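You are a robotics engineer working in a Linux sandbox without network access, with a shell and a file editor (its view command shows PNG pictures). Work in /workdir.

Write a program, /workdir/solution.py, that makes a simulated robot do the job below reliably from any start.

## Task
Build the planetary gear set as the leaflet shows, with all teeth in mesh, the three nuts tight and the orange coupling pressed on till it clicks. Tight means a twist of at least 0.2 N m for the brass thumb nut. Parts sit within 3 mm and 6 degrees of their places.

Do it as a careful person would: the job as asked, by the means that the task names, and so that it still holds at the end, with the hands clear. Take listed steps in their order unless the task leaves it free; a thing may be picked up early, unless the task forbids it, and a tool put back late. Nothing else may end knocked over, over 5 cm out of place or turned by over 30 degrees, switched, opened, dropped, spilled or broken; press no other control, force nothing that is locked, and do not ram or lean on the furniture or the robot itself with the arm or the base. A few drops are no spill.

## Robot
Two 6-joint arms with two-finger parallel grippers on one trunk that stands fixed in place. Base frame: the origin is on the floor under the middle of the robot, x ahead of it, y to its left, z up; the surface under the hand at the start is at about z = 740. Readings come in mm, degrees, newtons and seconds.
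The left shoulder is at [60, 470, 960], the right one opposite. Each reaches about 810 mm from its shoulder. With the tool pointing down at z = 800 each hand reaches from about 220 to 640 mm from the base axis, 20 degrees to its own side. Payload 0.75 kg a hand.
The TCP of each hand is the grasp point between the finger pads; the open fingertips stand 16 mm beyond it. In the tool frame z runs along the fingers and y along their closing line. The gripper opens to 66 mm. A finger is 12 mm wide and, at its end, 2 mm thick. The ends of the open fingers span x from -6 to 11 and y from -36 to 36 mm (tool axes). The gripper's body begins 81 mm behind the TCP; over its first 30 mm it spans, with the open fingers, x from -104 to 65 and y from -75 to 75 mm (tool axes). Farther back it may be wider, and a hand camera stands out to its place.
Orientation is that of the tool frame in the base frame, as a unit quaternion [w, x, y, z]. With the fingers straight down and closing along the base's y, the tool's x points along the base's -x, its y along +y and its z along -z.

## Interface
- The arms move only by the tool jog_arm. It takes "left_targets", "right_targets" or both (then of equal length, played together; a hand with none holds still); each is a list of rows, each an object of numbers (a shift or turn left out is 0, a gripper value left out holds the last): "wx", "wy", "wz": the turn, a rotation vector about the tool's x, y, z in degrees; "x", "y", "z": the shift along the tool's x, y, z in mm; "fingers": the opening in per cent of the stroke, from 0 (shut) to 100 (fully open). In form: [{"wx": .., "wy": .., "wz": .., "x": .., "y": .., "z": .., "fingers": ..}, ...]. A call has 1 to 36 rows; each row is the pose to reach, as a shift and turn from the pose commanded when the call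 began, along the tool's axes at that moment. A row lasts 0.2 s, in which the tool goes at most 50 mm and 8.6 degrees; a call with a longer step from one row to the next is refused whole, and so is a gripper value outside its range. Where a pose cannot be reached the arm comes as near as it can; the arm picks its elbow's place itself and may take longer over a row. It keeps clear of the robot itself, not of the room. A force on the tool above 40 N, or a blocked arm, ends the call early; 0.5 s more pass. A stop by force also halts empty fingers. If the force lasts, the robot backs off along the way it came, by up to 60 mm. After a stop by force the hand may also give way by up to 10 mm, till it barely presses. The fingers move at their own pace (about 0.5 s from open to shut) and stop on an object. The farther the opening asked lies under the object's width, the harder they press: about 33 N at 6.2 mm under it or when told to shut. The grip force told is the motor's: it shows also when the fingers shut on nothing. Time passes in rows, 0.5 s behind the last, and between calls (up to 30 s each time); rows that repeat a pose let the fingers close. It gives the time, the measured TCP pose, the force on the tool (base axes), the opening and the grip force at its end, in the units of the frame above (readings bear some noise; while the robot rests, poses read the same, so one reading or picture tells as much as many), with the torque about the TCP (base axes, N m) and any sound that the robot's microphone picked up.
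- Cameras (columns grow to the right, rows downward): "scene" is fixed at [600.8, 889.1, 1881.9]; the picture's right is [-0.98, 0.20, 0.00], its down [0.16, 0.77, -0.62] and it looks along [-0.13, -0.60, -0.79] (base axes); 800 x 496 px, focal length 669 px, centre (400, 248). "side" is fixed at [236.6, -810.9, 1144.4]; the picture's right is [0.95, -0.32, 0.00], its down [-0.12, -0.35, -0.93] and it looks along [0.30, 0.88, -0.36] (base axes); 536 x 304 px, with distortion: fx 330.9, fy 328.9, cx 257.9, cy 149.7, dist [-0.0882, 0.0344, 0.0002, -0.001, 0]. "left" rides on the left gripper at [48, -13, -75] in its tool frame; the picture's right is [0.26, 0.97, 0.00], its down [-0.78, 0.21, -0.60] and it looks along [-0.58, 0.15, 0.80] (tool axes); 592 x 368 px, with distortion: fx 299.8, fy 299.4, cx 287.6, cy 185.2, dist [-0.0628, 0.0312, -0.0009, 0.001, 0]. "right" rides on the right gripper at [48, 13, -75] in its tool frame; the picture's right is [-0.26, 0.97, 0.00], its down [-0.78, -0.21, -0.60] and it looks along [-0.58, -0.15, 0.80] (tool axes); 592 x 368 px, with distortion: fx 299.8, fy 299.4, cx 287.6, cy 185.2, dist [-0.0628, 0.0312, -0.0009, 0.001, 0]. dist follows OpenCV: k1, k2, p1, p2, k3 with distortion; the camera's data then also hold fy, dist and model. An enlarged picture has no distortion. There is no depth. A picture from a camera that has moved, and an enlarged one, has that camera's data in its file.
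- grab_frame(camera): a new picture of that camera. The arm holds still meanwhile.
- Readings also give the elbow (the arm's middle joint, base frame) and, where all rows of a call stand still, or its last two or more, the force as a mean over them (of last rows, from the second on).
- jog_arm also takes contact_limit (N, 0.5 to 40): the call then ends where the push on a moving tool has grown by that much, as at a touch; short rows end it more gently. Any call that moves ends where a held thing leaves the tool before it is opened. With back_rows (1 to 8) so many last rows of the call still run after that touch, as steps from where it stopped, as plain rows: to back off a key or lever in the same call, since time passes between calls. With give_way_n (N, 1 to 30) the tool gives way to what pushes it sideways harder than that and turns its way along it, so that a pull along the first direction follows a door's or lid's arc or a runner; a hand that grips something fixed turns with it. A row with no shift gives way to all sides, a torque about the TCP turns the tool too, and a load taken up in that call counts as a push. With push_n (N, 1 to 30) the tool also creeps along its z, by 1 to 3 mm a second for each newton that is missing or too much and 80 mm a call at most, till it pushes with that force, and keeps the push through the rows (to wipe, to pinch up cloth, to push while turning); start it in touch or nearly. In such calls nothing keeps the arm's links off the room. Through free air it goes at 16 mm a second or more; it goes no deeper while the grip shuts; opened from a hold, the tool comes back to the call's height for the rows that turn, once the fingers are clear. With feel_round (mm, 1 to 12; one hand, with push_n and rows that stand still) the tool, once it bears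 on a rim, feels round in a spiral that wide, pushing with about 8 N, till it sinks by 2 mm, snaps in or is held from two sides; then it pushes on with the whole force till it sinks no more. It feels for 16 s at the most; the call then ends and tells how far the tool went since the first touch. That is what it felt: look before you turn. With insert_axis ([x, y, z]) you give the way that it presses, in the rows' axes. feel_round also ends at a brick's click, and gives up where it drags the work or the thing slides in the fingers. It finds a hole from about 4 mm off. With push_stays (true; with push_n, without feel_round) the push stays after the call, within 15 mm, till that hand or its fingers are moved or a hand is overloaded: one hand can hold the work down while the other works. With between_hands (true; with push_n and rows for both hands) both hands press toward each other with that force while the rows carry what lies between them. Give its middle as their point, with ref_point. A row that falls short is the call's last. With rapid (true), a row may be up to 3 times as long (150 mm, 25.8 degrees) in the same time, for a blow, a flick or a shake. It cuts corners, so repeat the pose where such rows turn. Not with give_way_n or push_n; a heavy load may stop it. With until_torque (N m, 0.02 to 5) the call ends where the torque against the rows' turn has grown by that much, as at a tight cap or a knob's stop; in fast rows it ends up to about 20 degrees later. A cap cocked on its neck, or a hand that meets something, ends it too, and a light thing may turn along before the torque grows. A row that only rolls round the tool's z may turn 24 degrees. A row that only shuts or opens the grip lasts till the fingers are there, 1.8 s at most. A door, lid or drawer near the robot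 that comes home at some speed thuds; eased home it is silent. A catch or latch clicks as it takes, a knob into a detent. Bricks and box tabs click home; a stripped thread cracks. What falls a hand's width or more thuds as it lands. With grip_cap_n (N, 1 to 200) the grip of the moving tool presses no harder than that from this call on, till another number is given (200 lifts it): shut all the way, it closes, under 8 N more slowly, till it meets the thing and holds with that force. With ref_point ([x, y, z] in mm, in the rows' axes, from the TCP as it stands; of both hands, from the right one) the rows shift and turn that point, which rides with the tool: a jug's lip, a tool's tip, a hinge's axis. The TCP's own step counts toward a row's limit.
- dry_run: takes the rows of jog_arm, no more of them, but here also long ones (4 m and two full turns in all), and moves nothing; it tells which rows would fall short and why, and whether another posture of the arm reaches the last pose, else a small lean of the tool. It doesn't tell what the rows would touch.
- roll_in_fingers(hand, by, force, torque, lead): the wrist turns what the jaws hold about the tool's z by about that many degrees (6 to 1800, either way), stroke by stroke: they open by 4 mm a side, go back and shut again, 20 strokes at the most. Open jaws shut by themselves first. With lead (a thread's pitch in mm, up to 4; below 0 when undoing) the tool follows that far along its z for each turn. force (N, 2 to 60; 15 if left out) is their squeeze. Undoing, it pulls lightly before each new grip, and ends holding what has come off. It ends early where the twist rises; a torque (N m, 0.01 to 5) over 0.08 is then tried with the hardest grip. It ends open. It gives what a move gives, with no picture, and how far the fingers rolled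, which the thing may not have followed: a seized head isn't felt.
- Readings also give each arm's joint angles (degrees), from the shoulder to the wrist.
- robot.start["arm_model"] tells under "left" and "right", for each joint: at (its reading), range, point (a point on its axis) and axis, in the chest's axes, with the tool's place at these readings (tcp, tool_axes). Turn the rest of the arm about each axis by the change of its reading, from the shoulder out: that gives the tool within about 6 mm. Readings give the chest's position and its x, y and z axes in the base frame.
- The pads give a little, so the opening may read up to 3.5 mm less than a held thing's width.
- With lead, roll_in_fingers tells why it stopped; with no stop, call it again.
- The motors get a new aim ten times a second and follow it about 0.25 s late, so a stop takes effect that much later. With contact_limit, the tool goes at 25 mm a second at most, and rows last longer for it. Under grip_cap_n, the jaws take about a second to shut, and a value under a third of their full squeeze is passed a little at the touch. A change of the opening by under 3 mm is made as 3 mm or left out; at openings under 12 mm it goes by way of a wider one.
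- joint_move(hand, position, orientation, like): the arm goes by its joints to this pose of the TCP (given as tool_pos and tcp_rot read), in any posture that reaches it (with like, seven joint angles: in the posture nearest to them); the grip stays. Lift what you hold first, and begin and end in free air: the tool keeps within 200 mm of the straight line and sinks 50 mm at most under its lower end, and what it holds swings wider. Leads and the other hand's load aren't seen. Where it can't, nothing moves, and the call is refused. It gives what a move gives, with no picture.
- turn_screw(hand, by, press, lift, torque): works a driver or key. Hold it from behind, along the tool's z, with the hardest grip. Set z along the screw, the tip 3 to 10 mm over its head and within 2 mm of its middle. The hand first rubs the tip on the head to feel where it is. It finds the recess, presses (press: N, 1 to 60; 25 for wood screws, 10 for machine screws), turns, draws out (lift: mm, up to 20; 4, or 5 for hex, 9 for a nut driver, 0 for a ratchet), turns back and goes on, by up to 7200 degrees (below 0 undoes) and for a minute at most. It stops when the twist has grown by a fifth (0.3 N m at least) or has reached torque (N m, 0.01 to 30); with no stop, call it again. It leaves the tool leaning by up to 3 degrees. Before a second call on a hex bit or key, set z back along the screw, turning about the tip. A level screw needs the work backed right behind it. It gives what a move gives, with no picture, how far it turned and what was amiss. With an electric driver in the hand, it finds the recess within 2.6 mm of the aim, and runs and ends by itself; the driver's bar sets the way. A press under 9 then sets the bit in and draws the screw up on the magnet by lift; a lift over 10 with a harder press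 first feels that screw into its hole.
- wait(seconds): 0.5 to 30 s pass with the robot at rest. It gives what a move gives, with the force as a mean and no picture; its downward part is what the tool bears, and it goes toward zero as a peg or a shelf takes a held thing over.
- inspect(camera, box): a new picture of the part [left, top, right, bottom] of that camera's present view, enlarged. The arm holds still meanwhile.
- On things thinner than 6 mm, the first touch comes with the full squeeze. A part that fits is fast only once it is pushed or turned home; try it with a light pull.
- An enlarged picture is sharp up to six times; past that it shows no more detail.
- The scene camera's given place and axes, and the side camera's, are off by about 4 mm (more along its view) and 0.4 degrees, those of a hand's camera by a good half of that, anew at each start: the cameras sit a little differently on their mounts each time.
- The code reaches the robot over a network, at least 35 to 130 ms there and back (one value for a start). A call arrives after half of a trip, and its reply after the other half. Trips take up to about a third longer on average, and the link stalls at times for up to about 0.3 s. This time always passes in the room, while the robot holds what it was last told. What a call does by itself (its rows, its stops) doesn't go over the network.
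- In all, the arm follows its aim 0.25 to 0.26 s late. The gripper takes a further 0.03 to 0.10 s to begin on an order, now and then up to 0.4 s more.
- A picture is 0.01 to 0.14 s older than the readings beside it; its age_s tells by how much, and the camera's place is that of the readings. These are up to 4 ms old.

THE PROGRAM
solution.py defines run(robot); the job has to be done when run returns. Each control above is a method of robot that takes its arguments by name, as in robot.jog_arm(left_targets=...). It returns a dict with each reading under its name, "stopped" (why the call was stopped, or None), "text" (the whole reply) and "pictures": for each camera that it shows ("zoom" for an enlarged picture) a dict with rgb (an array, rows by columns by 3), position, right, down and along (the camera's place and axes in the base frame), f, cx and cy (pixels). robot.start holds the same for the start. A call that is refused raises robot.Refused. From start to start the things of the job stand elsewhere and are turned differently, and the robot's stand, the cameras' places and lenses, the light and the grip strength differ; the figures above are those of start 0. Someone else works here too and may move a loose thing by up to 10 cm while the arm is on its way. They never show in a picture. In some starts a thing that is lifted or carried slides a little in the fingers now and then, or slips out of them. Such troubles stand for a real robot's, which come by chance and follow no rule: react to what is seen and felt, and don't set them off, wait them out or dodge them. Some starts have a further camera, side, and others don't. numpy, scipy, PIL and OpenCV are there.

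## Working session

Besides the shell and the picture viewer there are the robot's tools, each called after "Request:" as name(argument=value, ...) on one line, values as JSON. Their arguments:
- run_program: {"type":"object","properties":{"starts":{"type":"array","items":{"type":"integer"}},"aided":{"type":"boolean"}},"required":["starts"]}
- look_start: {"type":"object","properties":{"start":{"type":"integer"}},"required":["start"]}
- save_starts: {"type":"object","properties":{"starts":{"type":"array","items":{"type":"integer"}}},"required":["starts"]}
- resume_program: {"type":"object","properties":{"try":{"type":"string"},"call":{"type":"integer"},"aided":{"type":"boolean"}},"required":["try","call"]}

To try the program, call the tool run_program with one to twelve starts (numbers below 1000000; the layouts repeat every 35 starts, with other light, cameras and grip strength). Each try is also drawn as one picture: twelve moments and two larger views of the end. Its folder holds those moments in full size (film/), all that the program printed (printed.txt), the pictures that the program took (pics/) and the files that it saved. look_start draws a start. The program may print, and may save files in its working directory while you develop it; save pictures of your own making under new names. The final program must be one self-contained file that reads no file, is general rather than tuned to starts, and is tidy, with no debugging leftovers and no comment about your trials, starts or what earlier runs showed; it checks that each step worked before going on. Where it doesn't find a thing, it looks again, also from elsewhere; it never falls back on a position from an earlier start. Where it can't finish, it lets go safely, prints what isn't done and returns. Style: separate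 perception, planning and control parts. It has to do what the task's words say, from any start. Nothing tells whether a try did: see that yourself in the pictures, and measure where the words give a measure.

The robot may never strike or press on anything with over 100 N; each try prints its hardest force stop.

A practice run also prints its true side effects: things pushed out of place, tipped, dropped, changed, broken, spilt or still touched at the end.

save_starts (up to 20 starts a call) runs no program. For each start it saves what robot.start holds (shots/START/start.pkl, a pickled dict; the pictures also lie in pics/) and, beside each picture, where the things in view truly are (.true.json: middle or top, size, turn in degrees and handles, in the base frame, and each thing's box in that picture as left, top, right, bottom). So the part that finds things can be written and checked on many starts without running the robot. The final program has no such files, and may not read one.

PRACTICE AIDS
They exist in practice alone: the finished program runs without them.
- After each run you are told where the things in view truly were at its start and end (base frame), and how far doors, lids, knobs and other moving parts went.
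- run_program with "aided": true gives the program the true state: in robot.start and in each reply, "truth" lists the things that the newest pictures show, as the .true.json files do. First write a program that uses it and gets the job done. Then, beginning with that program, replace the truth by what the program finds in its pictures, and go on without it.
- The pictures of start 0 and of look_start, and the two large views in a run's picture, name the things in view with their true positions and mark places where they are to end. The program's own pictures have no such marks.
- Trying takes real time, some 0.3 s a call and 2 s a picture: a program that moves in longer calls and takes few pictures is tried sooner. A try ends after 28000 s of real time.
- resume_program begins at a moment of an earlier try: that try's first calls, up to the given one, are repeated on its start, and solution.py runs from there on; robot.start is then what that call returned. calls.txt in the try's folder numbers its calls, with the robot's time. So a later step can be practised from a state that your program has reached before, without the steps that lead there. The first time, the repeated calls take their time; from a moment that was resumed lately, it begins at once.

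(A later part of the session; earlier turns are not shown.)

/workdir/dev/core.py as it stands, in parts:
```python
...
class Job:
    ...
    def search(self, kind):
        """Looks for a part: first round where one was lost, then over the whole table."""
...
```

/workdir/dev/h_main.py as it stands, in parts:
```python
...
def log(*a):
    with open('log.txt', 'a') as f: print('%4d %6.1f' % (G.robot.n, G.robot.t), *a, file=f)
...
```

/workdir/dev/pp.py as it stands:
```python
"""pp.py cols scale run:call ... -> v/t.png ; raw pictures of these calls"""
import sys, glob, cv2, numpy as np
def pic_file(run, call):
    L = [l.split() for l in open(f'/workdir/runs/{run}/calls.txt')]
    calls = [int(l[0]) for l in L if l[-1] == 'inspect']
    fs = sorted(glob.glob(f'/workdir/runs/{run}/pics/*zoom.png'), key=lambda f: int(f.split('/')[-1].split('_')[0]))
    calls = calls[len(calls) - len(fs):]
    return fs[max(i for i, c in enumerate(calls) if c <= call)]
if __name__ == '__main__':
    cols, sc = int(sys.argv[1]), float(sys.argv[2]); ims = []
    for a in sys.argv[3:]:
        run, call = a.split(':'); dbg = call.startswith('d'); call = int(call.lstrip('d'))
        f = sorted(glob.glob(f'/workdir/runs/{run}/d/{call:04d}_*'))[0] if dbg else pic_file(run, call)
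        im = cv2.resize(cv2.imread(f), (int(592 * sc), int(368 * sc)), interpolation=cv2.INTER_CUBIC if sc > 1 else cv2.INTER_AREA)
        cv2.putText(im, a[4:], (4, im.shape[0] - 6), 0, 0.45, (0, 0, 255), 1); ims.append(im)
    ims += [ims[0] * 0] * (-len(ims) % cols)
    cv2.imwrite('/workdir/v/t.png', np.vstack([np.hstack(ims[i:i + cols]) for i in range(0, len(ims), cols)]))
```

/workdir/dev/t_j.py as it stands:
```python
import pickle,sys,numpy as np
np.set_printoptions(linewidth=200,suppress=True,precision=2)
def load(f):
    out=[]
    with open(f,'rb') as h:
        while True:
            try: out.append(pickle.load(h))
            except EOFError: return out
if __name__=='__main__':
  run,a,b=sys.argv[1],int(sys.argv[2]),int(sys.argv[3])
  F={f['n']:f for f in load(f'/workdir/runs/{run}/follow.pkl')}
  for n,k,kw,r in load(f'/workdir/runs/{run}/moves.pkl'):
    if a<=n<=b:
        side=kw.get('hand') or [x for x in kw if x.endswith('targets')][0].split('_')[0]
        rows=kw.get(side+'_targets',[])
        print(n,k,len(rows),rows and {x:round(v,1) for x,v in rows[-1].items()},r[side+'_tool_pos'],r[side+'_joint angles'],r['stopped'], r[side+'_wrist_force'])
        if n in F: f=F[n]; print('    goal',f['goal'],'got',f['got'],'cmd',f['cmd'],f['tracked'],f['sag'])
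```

```bash
cd /workdir; python dev/pp.py 3 0.9 055_start138:d476 055_start138:d486 055_start138:d489 055_start138:d498 055_start138:502 055_start138:505 055_start138:507 055_start138:509 055_start138:513; cd dev; python t_j.py 055_start138 484 501 | grep jog
```

```text
485 jog_arm 5 {'x': 2.6, 'y': 1.0, 'z': 8.9, 'wx': -0.1, 'wy': -0.3, 'wz': -0.1} [498.5, 217.6, 864.2] [24.9, 27.7, 0.0, 91.4, 17.5, 47.5, -43.1] None [-3.4, 1.7, 7.0]
487 jog_arm 17 {'x': 3.8, 'y': -0.3, 'z': -1.6, 'wx': -0.4, 'wy': 0.5, 'wz': 0.1} [494.7, 219.8, 859.5] [24.9, 27.6, 0.0, 92.4, 17.3, 47.1, -42.3] None [6.9, -3.9, 3.6]
488 jog_arm 2 {'x': -3.8, 'y': -0.2, 'z': 1.8, 'wx': -0.3, 'wy': -1.0, 'wz': 0.2} [495.1, 219.3, 859.4] [24.9, 27.6, 0.0, 92.4, 17.5, 46.8, -42.9] None [-0.3, 1.6, 5.8]
490 jog_arm 17 {'x': 5.5, 'y': -1.8, 'z': 2.3, 'wx': 0.3, 'wy': 5.3, 'wz': -0.1} [494.0, 219.1, 857.4] [25.9, 29.4, 0.0, 88.7, 13.1, 52.0, -38.5] None [6.5, -3.3, 4.5]
491 jog_arm 2 {'x': -11.3, 'y': 1.5, 'z': -15.2, 'wx': -1.4, 'wy': -2.7, 'wz': 0.6} [494.0, 219.2, 857.5] [26.0, 29.0, 0.0, 89.5, 13.2, 50.8, -38.6] None [8.3, -3.3, -1.8]
493 jog_arm 17 {'x': 14.3, 'y': -3.2, 'z': 19.0, 'wx': 2.1, 'wy': 8.1, 'wz': -0.4} [494.1, 218.2, 857.2] [26.9, 31.7, 0.0, 84.0, 9.5, 58.1, -35.0] None [4.5, 0.0, 9.3]
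494 jog_arm 2 {'x': -8.0, 'y': 0.9, 'z': -6.9, 'wx': -0.9, 'wy': -1.8, 'wz': 0.4} [494.2, 218.1, 857.1] [26.9, 31.7, 0.0, 84.1, 9.5, 58.0, -35.0] None [-0.6, 1.8, 7.4]
496 jog_arm 17 {'x': 6.4, 'y': -1.8, 'z': 6.9, 'wx': 1.0, 'wy': 6.7, 'wz': -0.1} [493.5, 217.3, 856.6] [28.1, 34.4, 0.0, 78.9, 6.0, 64.8, -32.1] None [-3.3, 1.9, 6.8]
497 jog_arm 2 {'x': -6.5, 'y': 0.8, 'z': -7.3, 'wx': -0.8, 'wy': -1.7, 'wz': 0.3} [493.6, 217.2, 856.6] [28.1, 34.4, 0.0, 78.9, 6.0, 64.8, -32.1] None [-6.4, 4.2, 2.0]
499 jog_arm 4 {'x': -5.8, 'y': 0.4, 'z': -34.8, 'wx': -0.5, 'wy': -1.6, 'wz': -0.7} [492.7, 217.6, 860.6] [28.0, 34.4, 0.0, 78.1, 6.2, 66.2, -31.9] None [6.6, -2.7, -21.5]
500 jog_arm 26 {'x': 283.4, 'y': 9.3, 'z': 71.6, 'wx': -3.1, 'wy': 5.5, 'wz': -46.3} [489.9, 219.1, 910.1] [27.9, 29.8, 0.0, 76.1, 6.2, 71.8, -30.5] stopped in row 5 (left hand): the held thing left the tool; the commanded pose is now the measured one [-8.6, 4.1, -1.6]
```

View /workdir/v/t.png

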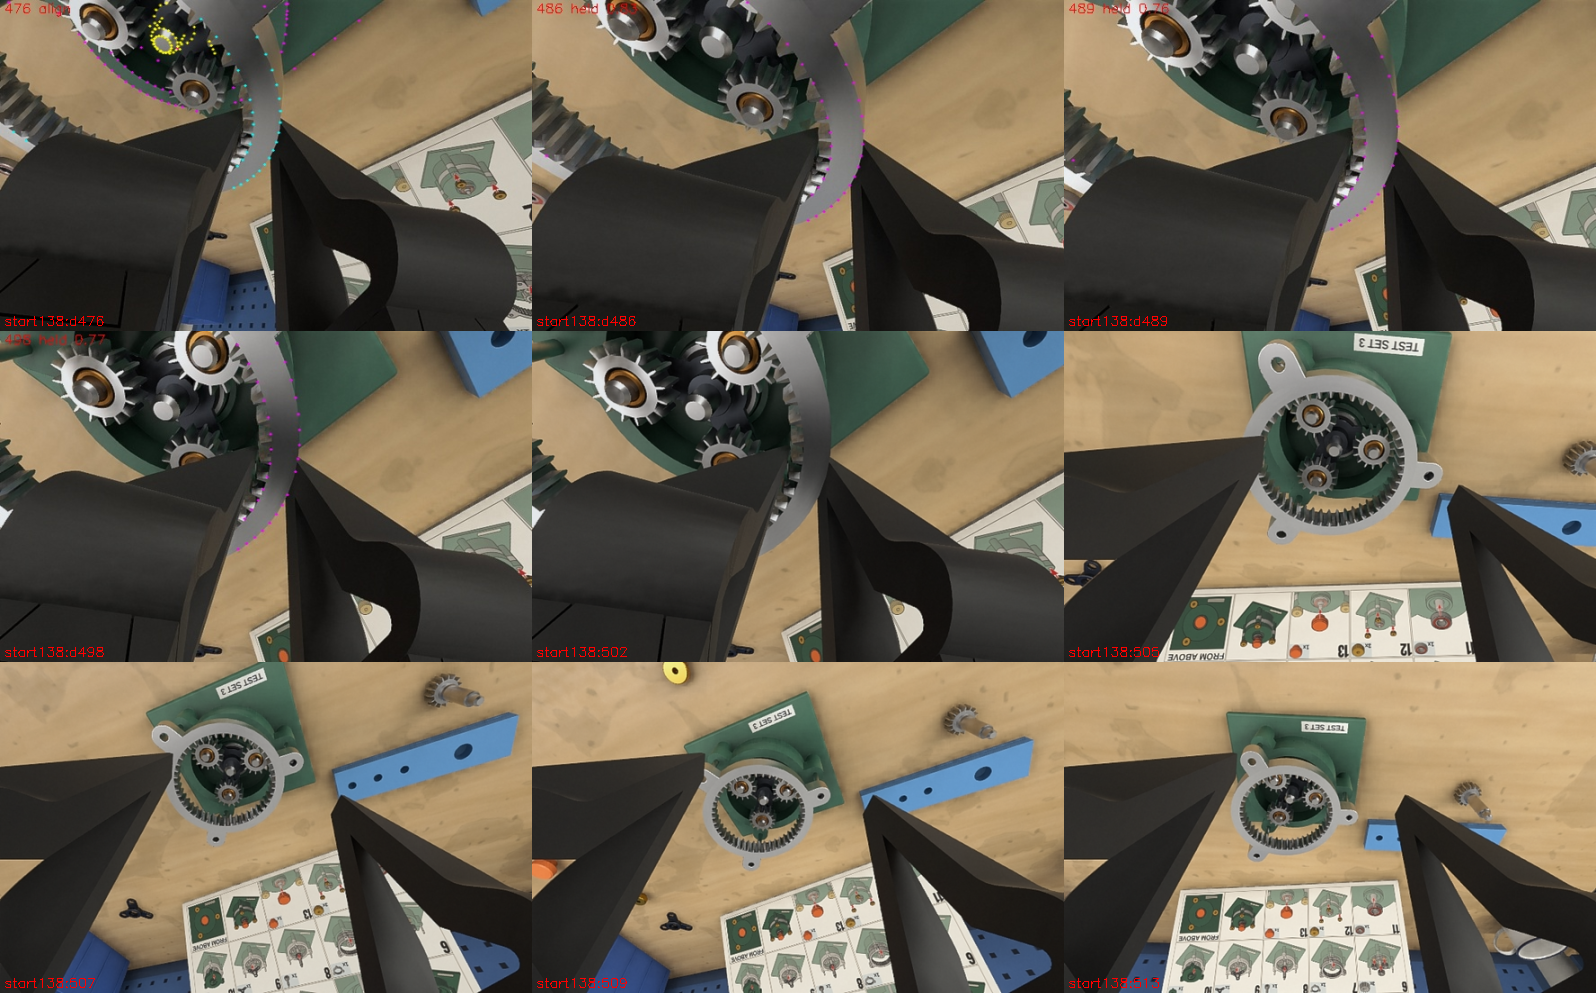

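```bash
cd /workdir; cat > /tmp/st3.py <<'E'
import glob,re,collections,numpy as np
def vec(s): return [float(x) for x in s.split()]
for name,low in (('ring gear','40.0'),('housing cover','22.0')):
    rows=[]
    for f in sorted(glob.glob('runs/04[6-9]_*/log.txt')+glob.glob('runs/05*/log.txt')):
        cur=None
        for l in open(f):
            if re.search(r' (MOUNT|CARRY|DRAG|SEARCH|RELAY) ',l):
                cur=dict(run=f[5:-8],n=l.split()[0],works=0,al=None,held=0,first=None,end='',tilt=[],lean=re.search(r'lean (\d+)',l)[1],stage=0) if 'MOUNT' in l and name in l else None
                if cur: rows.append(cur)
            elif cur:
                m=re.search(r'align +\[(.*?)\] asm (\S+) n(\d+)',l)
                if m and not cur['first']: cur['al']=vec(m[1]); cur['asm']=int(m[3])
                m=re.search(r'held \S+ n(\d+) \[(.*?)\]',l)
                if m and not cur['first']: cur['held']=int(m[1])
                if m and cur['stage']==1: cur['tilt'].append(round(float(np.hypot(*vec(m[2])[3:5]))))
                m=re.search(r'sink +(\S+) \[(.*?)\] F \[(.*?)\]',l)
                if m and m[1]==low and not cur['first']: cur['first']=vec(m[2]); cur['stage']=1
                if m and cur['stage']==1 and float(m[1])<float(low)-8: cur['stage']=2
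                if '! work' in l and cur['stage']==1: cur['works']+=1
                if 'MISHAP' in l: cur['end']+=l.split(name)[-1].strip()[:10]+('@%d '%cur['stage']); cur['stage']=3
    rows=[r for r in rows if r['first']]
    print(name,len(rows),collections.Counter((r['works'],r['end'][:12]) for r in rows))
    print(' held n of clean',sorted(r['held'] for r in rows if not r['works']))
    for r in rows:
        if r['works']: print('  ',r['run'],r['n'],'lean',r['lean'],'n',r['held'],r['asm'],r['al'][:3],r['al'][5],r['first'][:3],'w',r['works'],r['tilt'],r['end'])
E
python /tmp/st3.py; grep -n "def fit_housing" -A12 src/*.py
```

```text
ring gear 76 Counter({(0, ''): 53, (1, ''): 10, (2, ''): 4, (0, 'caught on @2'): 3, (1, 'caught on @2'): 3, (1, 'does not s@2'): 1, (4, 'caught on @1'): 1, (4, ''): 1})
 held n of clean [24, 26, 26, 27, 27, 27, 28, 28, 28, 28, 29, 29, 30, 30, 31, 31, 32, 32, 33, 34, 35, 35, 35, 36, 36, 37, 38, 38, 40, 42, 42, 43, 43, 43, 46, 46, 47, 48, 48, 49, 57, 61, 63, 64, 64, 67, 68, 71, 72, 72, 75, 76, 78, 79, 83, 89]
   047_start71 443 lean 18 n 34 48 [0.5, 0.6, 50.1] -0.0 [-0.5, -1.6, 43.7] w 1 [2, 1] 
   047_start79 456 lean 12 n 84 92 [0.8, 0.2, 48.2] -0.0 [-1.3, -2.0, 47.1] w 1 [1, 0] caught on @2 does not s@3 
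   047_start97 568 lean 30 n 66 67 [0.3, 0.7, 48.8] -0.2 [-2.5, 0.6, 47.7] w 1 [0, 3] 
   049_start76 545 lean 24 n 75 76 [-0.2, -0.5, 52.3] 0.2 [-2.2, -1.9, 47.5] w 1 [1, 2] 
   049_start80 445 lean 24 n 67 84 [0.3, -0.8, 50.2] 0.0 [-2.0, 0.1, 46.9] w 1 [0, 1] 
   050_start100 544 lean 24 n 32 45 [0.3, 0.2, 52.0] -0.2 [-0.6, 1.4, 47.6] w 1 [1, 1] 
   050_start89 487 lean 24 n 61 99 [1.2, 0.1, 51.1] 0.0 [1.3, 2.8, 46.8] w 1 [2, 2] does not s@2 
   050_start90 408 lean 18 n 77 87 [1.0, 0.0, 50.1] -0.0 [1.7, -3.0, 47.5] w 2 [0, 2, 4] 
   050_start91 899 lean 0 n 71 101 [0.3, 0.6, 55.2] 0.2 [-1.2, 1.1, 47.1] w 1 [0, 1] caught on @2 
   050_start93 540 lean 30 n 36 44 [-0.9, -0.1, 52.0] -0.3 [0.5, -4.0, 47.6] w 2 [2, 1, 0] 
   050_start99 623 lean 0 n 65 94 [-0.3, 0.4, 48.9] 0.0 [-2.2, 0.6, 47.4] w 1 [1, 0] 
   052_start101 555 lean 30 n 49 35 [-0.1, 0.4, 51.5] -0.1 [-0.0, -1.0, 46.1] w 1 [0, 1] 
   052_start103 431 lean 18 n 31 42 [0.5, -0.8, 51.4] -0.2 [1.0, -1.2, 45.6] w 1 [1, 1] 
   052_start106 412 lean 24 n 30 42 [0.3, 0.0, 52.9] -0.1 [2.5, -4.9, 47.0] w 1 [1, 2] 
   053_start120 486 lean 18 n 70 74 [0.6, 0.8, 49.8] 0.1 [-1.8, 0.8, 46.0] w 1 [0, 1] caught on @2 
   053_start122 491 lean 6 n 26 71 [0.1, 0.2, 53.2] 0.2 [1.9, -0.1, 45.2] w 2 [6, 6, 2] 
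   055_start130 618 lean 0 n 36 103 [1.1, 0.1, 49.4] -0.0 [-0.5, 0.6, 43.3] w 1 [2, 0] 
   055_start135 524 lean 24 n 34 44 [0.5, -0.8, 49.1] -0.3 [-2.7, 0.7, 47.0] w 2 [1, 2, 1] 
   055_start138 464 lean 18 n 32 44 [0.6, -0.6, 49.4] 0.2 [1.5, -3.3, 46.5] w 4 [1, 4, 5, 5, 5] caught on @1 slipped ou@3 
   055_start140 451 lean 24 n 36 41 [0.3, 0.3, 52.5] 0.2 [0.6, -3.7, 47.8] w 4 [1, 0, 5, 4, 3] 
housing cover 83 Counter({(0, ''): 56, (4, 'caught on @1'): 11, (1, ''): 11, (2, ''): 2, (4, ''): 2, (0, 'caught on @2'): 1})
 held n of clean [133, 133, 133, 135, 135, 136, 136, 136, 136, 136, 137, 137, 137, 137, 138, 138, 139, 140, 140, 140, 140, 140, 141, 144, 144, 144, 145, 145, 146, 146, 147, 152, 152, 154, 155, 155, 156, 157, 157, 157, 158, 158, 158, 158, 159, 159, 159, 160, 161, 162, 162, 162, 162, 163, 164, 165, 171]
   046_start61 843 lean 0 n 134 0 [0.2, -1.1, 40.0] -0.1 [1.7, 0.4, 28.1] w 4 [1, 2, 0, 0, 1] caught on @1 
   046_start61 883 lean 0 n 136 0 [-0.8, -0.4, 41.7] -0.1 [-0.0, -0.1, 29.3] w 4 [0, 0, 3, 0, 0] caught on @1 
   046_start61 919 lean 0 n 136 0 [-0.1, -0.2, 42.2] 0.1 [2.1, 0.1, 29.2] w 4 [1, 1, 1, 1, 0] caught on @1 
   046_start61 957 lean 0 n 136 0 [-0.8, -0.4, 39.6] -0.0 [0.3, -0.3, 28.9] w 4 [0, 0, 2, 1, 1] caught on @1 
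   047_start71 582 lean 0 n 159 0 [0.4, 0.8, 45.0] 0.3 [0.7, -2.4, 29.0] w 1 [1, 3] 
   047_start72 587 lean 0 n 153 0 [0.7, 0.6, 43.8] 0.1 [-0.1, -1.2, 28.4] w 1 [0, 2] 
   047_start79 660 lean 0 n 139 0 [0.1, -0.5, 44.5] -0.2 [-2.1, -1.6, 28.6] w 4 [0, 1, 1, 1, 0] caught on @1 
   049_start129 567 lean 18 n 160 0 [-0.6, -0.3, 47.6] -0.3 [-0.4, -0.3, 28.0] w 1 [1, 3] 
   049_start80 558 lean 12 n 140 0 [0.5, -0.9, 42.2] 0.0 [1.3, -2.2, 28.2] w 2 [1, 5, 5] 
   050_start121 669 lean 0 n 138 0 [1.1, -0.1, 42.0] 0.2 [1.1, 0.4, 29.0] w 4 [1, 1, 0, 1, 1] caught on @1 
   050_start121 711 lean 0 n 137 0 [0.9, -0.2, 41.0] 0.0 [-0.1, -0.5, 28.2] w 1 [2, 4] 
   050_start89 855 lean 12 n 137 0 [-0.4, 0.8, 43.2] -0.3 [-1.4, -0.5, 28.8] w 4 [0, 1, 2, 0, 1] caught on @1 
   050_start89 898 lean 0 n 159 0 [-0.5, 0.1, 42.9] 0.2 [-0.4, -0.7, 28.8] w 4 [1, 0, 1, 0, 1] caught on @1 
   050_start89 938 lean 0 n 150 0 [0.2, -0.0, 46.2] 0.2 [-0.2, 0.0, 28.5] w 4 [0, 1, 2, 0, 0] caught on @1 
   050_start89 976 lean 0 n 138 0 [-0.2, -1.0, 41.3] 0.1 [1.0, -0.8, 28.1] w 1 [1, 1] 
   050_start95 644 lean 0 n 135 0 [0.0, 0.1, 41.6] -0.0 [0.2, -0.6, 29.4] w 2 [2, 8, 5] 
   052_start107 557 lean 0 n 147 0 [0.4, 0.4, 42.9] -0.2 [1.2, -1.2, 28.9] w 1 [0, 3] 
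   053_start115 708 lean 18 n 154 0 [0.1, -0.7, 45.6] -0.1 [-0.4, -3.1, 28.5] w 1 [1, 3] 
   053_start118 627 lean 12 n 139 0 [-0.5, 0.3, 46.4] -0.2 [-2.2, -2.1, 28.4] w 4 [1, 1, 1, 1, 1] caught on @1 
   053_start118 667 lean 0 n 151 0 [-0.1, -0.1, 44.7] -0.1 [-0.6, -2.1, 28.9] w 1 [0, 2] 
   053_start145 705 lean 0 n 140 0 [-0.1, 0.1, 41.2] -0.1 [2.1, 0.5, 28.0] w 1 [1, 4] 
   055_start128 625 lean 18 n 159 0 [-0.7, 1.2, 41.3] 0.2 [-2.1, -1.2, 28.9] w 1 [1, 0] 
   055_start130 718 lean 0 n 139 0 [0.1, -0.3, 45.8] 0.1 [1.2, 0.8, 28.9] w 4 [1, 1, 1, 1, 1] caught on @1 
   055_start130 758 lean 0 n 137 0 [-0.1, -0.4, 44.1] 0.1 [1.4, -0.5, 28.5] w 4 [1, 3, 1, 1, 3] 
   055_start131 777 lean 0 n 135 0 [0.0, 0.1, 39.5] -0.0 [1.9, 0.1, 29.1] w 4 [1, 0, 1, 16, 6] 
   055_start139 630 lean 18 n 162 9 [-0.6, 0.9, 42.6] -0.1 [-1.8, -0.6, 27.9] w 1 [0, 4] 
src/g_find.py:51:def fit_housing(picture, shape, guess, reach, turns=range(0, 360, 5)):
src/g_find.py-52-    """The housing, with what is mounted, in a picture whose camera's place may be off by centimetres and degrees."""
src/g_find.py-53-    def settle(start):
src/g_find.py-54-        return picture.refine(shape, start, looseness((20, 20, 20, 5, 5, 10)), reaches=FAR_REACHES)
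src/g_find.py-55-
src/g_find.py-56-    starts = picture.slide(shape, [guess @ pose(about_z(angle)) for angle in turns], reach, keep=5, grain=2.5)
src/g_find.py-57-    fit = max(map(settle, starts or [guess]), key=merit_of)
src/g_find.py-58-    look_alikes = (0, 120, 240) if len(turns) > 20 else (0,)
src/g_find.py-59-    return max((settle(fit.pose @ pose(about_z(angle))) for angle in look_alikes), key=merit_of)
src/g_find.py-60-
src/g_find.py-61-
src/g_find.py-62-def fit_leaning(picture, kind, housing, spot, reach, levels):
src/g_find.py-63-    """A flat part that has fallen near a spot and leans on something, with its lowest edge near one of the levels."""
```

```bash
cd /workdir; for a in "055_start130 718 40" "055_start130 758 42" "055_start131 777 42"; do set -- $a; echo "== $1"; W=120 dev/lg $1 $2 $(( $2 + $3 )) 'identify|~off' | cut -d' ' -f2,4- | head -42 | grep -v "^$" | awk '!(/held/ && NR>9 && NR<20)' ; done | cut -c1-100
```

```text
== 055_start130
718 seated 0.75 n141 [0.2 0.2 -0.3 0.2 0. 0.2]
718 MOUNT right housing cover (341 -305) cost 0.1 head 45 lean 0 -> (423 -128)
720 loose 0.81 [-0.8 -0.3 0.1 -0. 0.1 3.7]
723 gripped w 45.6 F 32.2 err [0.2 0.3 -0.8]
725 held 0.73 n139 [0.2 0.1 0.4 0.2 -0.2 -0.]
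727 held 0.72 n139 [0. -0.1 -0.2 -0.1 0.1 0.]
729 held 0.72 n139 [-0. 0. -0. -0. -0. -0.]
730 align [-0.6 -1.2 46.3 -0.3 -0.2 0.] asm 0.00 n0 [0. -0. 0.] carrier 0.00 57.7
732 align [0.1 -0.3 45.8 0.1 -0.3 0.1] asm 0.00 n0 [0. -0. 0.] carrier 0.00 57.7
733 sink 33.0 [-0.1 0.6 32.4 0.2 -0. -0.2] F [0.6 1.2 0.5]
735 sink 22.0 [1.2 0.8 28.9 0.3 -0.5 -0.3] F [0.3 -1. 12.]
737 ! work 1.5 4 [0.9 0.6 29.2 0.1 -0.3 -0.2] F [2.7 2.7 9.4]
738 sink 22.0 [1.5 0.8 29. 0.1 -0.4 -0.1] F [0.8 0.6 12.9]
740 ! work 3.0 6 [0.1 0.5 28.2 0.1 -0.4 0.2] F [-4.2 -4.3 5.9]
741 sink 22.0 [0.2 0.5 28.1 0.1 -0.3 0.2] F [-8. -7.3 10.2]
743 ! work 1.5 9 [0.4 0.4 29.1 -0. -0.1 0.2] F [-5. -4.2 12.1]
744 sink 22.0 [0.8 0.6 29. -0. -0.2 -0.1] F [-1.4 -1. 12.3]
745 held 0.74 n141 [-0.2 0. 0.2 0.1 0.5 -0.]
746 ! work 3.0 9 [0.5 0.3 29. 0.1 -0.5 0.1] F [-3.6 -4.8 10.]
747 sink 22.0 [0.6 0.3 29. 0.1 -0.5 0.1] F [-2.3 -1.5 12.5]
748 held 0.75 n140 [-0.2 0. -0. -0.1 0.7 -0.]
748 !! MISHAP the housing cover caught on its way in
751 held 0.74 n141 [0. -0. -0. 0.1 -0.1 -0.]
752 sink 6.0 [-0.4 0. 4.6 0.2 0.4 -0.2] F [-1.5 -1. 0.5]
753 sink -3.0 [0.5 -0.1 -0.4 0.2 -0.1 0.1] F [-3.4 -2.8 6.]
756 CHECK housing
758 MOUNT right housing cover (531 -310) cost 0.0 head 19 lean 0 -> (423 -127)
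== 055_start130
758 MOUNT right housing cover (531 -310) cost 0.0 head 19 lean 0 -> (423 -127)
760 loose 0.83 [0.3 0.4 -0.3 0. 0.1 -6.]
763 gripped w 45.6 F 31.9 err [-0.2 -0.8 -0.3]
765 held 0.73 n137 [-0.1 -0.1 -0. -0.1 -0.1 0.]
767 held 0.72 n137 [-0. 0. 0.1 0.1 0.1 0.]
769 held 0.70 n137 [0. -0. -0. -0.1 -0. 0.]
770 align [1.1 0.1 47.5 -0.1 -0.1 0.1] asm 0.00 n0 [0. -0. 0.] carrier 0.00 57.8
772 align [-0.1 -0.4 44.1 -0.1 -0. 0.1] asm 0.00 n0 [0. -0. 0.] carrier 0.00 57.8
773 sink 33.0 [-1. -0.4 32.5 0. 0.1 -0.1] F [-2.5 -2.7 -0.2]
775 sink 22.0 [1.4 -0.5 28.5 -0. -0.5 -0.5] F [-0.4 1.2 8.]
777 ! work 1.5 4 [1.2 -0.5 27.1 -0.3 -0.1 0.2] F [5.7 5. 6.2]
778 sink 22.0 [2. -0.1 26.6 -0.2 -0.4 -0.] F [3.8 4.3 11.2]
780 ! work 3.0 6 [-0.2 -1.4 28.9 -0.4 0.1 0.3] F [-0.6 -1.8 8.6]
781 sink 22.0 [1.2 -0.9 28.8 -0.2 -0.4 -0.4] F [2.6 2.1 13.6]
783 ! work 1.5 9 [0.2 -1.2 28.9 -0.4 -0.1 0.3] F [-3.7 -2.6 11.]
784 sink 22.0 [2. -0.5 28.8 -0.2 -0.5 -0.2] F [-0.1 -0.2 12.6]
785 held 0.74 n139 [-0.3 0.1 0.1 0.1 0.8 -0.]
786 ! work 3.0 9 [-2.6 -1.1 15.7 -0.4 0.8 -0.3] F [5. 5.3 -1.6]
787 sink 15.7 [-1.5 -0.7 14.3 -0.2 0.6 -0.3] F [7.6 7.7 -5.1]
788 held 0.69 n133 [1.7 1.2 0.5 2.5 -2.2 -0.2]
789 sink 5.0 [-0.5 -0.1 5.8 0.3 -0.4 -0.5] F [-8.2 -7. -2.]
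790 held 0.72 n126 [-0. 0. -0. 0.1 -0. -0.]
791 sink -3.0 [-0.5 0. -0. 0.3 -0.1 -0.4] F [-6.8 -7. 2.4]
792 held 0.73 n123 [-0.1 -0. 0. -0. 0.3 -0.]
797 asm 0.70 n106 [0.1 -0.2 -0.5] carrier 0.00 57.8
798 seated 0.76 n149 [-0.2 0.1 0.6 0.1 0.3 -0.1]
798 MOUNT right small bearing (480 -421) cost 4.0 head 7 lean 0 -> (424 -127)
800 loose 0.85 [0.4 0.1 0.1 -0. 0. 0.]
== 055_start131
777 seated 0.71 n110 [0.2 0. -0.2 0.6 0.5 0.5]
777 MOUNT right housing cover (350 -560) cost 0.0 head -17 lean 0 -> (449 -158)
779 loose 0.76 [-0.9 0.5 1.1 -0. 0. -5.9]
783 gripped w 45.8 F 33.0 err [0.4 -0.3 0.1]
785 held 0.67 n135 [0.3 -0.6 -0.3 -0.3 -0. 0.1]
787 held 0.63 n135 [0. 0. -0. 0.1 0.2 -0.]
789 held 0.64 n136 [-0. -0. -0.1 0. -0.3 -0.]
790 align [-1.4 -0.1 46.6 0.4 -0.1 0.1] asm 0.00 n0 [0. -0. 0.] carrier 0.00 60.6
792 align [-1.3 -0.4 45.5 -0.1 0.3 -0.4] asm 0.00 n0 [0. -0. 0.] carrier 0.00 60.6
794 align [-1.3 -0.5 42.3 -0.2 0.4 -0.] asm 0.00 n0 [0. -0. 0.] carrier 0.00 60.6
796 align [0. 0.1 39.5 -0.1 0.2 -0.] asm 0.00 n0 [0. -0. 0.] carrier 0.00 60.6
797 sink 33.0 [-0.1 0.2 32.8 0.1 0. -0.] F [0.1 0.4 1.]
799 sink 22.0 [1.9 0.1 29.1 0.2 -0.5 -0.2] F [1.5 1.3 14.2]
801 ! work 1.5 4 [0.3 -0.6 28.9 0.1 -0. -0.1] F [-1.7 -2.3 7.8]
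802 sink 22.0 [0.8 -0.5 28.8 0.1 -0.2 -0.1] F [-2. -2.6 11.7]
804 ! work 3.0 6 [0.2 -0.9 28.2 0.2 0.2 -1.] F [-0.4 -1.2 10.]
805 sink 22.0 [2.9 -0.3 28.2 0.1 -0.6 -0.6] F [4. 2.2 12.4]
806 held 0.65 n134 [-0.8 0. 1.2 0. 0.8 -0.]
807 ! work 1.5 9 [-4.3 -2.1 18.5 -0.1 1.4 -0.7] F [-2.4 -1.6 2.1]
808 sink 18.5 [-0.3 -0.6 18.7 0.1 0.1 0.4] F [7.3 6. -3.7]
809 held 0.70 n133 [7.7 0.6 1.8 1.3 -15.5 0.1]
810 ! work 3.0 9 [-5.6 1.1 19.1 -0.1 1.8 0.8] F [-6.9 -6.8 -5.2]
811 sink 19.1 [-0.4 0.8 16.9 0. 0.1 -0.] F [15.8 13.2 -5.]
812 held 0.79 n128 [2.9 -0. -0.2 0.2 -6.3 -0.]
813 sink 11.0 [1.4 0.8 10.5 0.2 -0.1 0.2] F [-15.5 -12. -2.8]
814 held 0.69 n128 [0. 0. 0. 0.1 -0.1 0.]
815 sink -1.0 [2.5 0.1 0. 0.2 -0.5 -0.2] F [8.9 6.9 7.3]
816 held 0.67 n112 [-0.4 0. 0. 0.1 1. 0.]
```

```bash
cd /workdir; python dev/pp.py 3 0.9 055_start130:d720 055_start130:d729 055_start130:d760 055_start130:d769 055_start131:d779 055_start131:d789 055_start138:d466 055_start138:d471 055_start139:d632
```

```text
Traceback (most recent call last):
  File "/workdir/dev/pp.py", line 13, in <module>
    f = sorted(glob.glob(f'/workdir/runs/{run}/d/{call:04d}_*'))[0] if dbg else pic_file(run, call)
        ~~~~~~~~~~~~~~~~~~~~~~~~~~~~~~~~~~~~~~~~~~~~~~~~~~~~~~~~^^^
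IndexError: list index out of range
```

View /workdir/v/t.png

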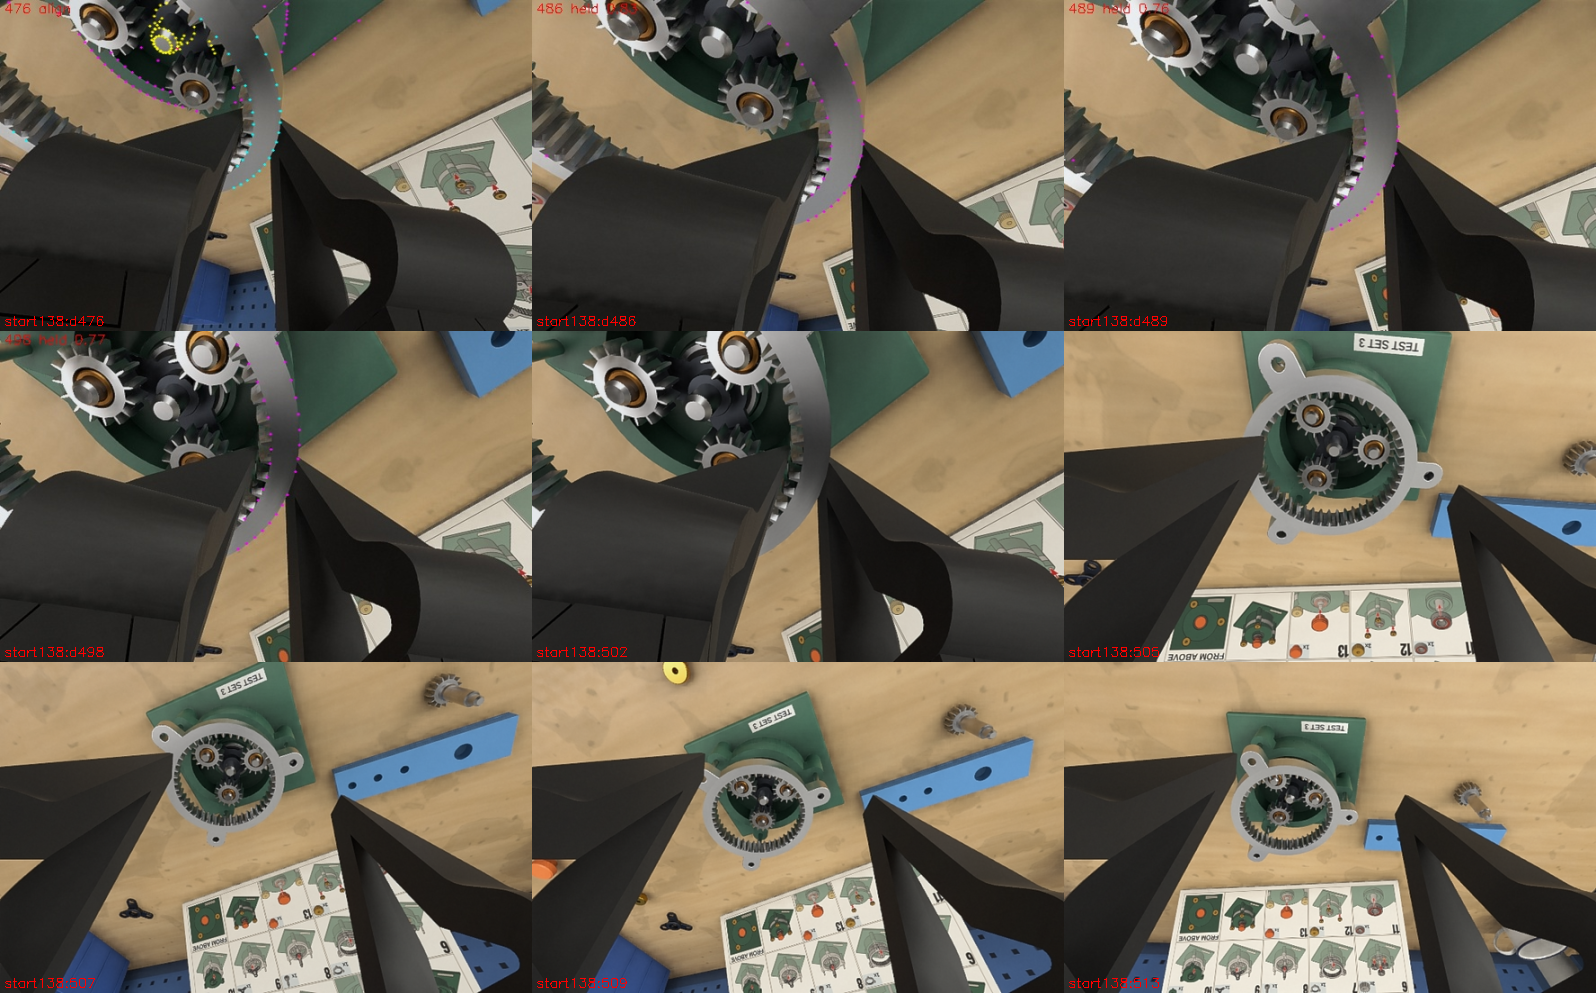

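```bash
cd /workdir; python dev/pp.py 4 0.75 055_start130:d720 055_start130:d729 055_start130:d760 055_start130:d769 055_start131:d779 055_start131:d789 055_start138:d466 055_start138:d471 2>&1 | tail -3; wc -l src/*.py
```

```text
   129 src/a_geometry.py
   115 src/b_kinematics.py
   160 src/c_shape.py
   206 src/d_parts.py
   273 src/e_fit.py
    42 src/f_calib.py
   179 src/g_find.py
   264 src/h_bench.py
   486 src/i_plan.py
   124 src/j_arm.py
   529 src/k_hand.py
   276 src/l_job.py
  2783 total
```

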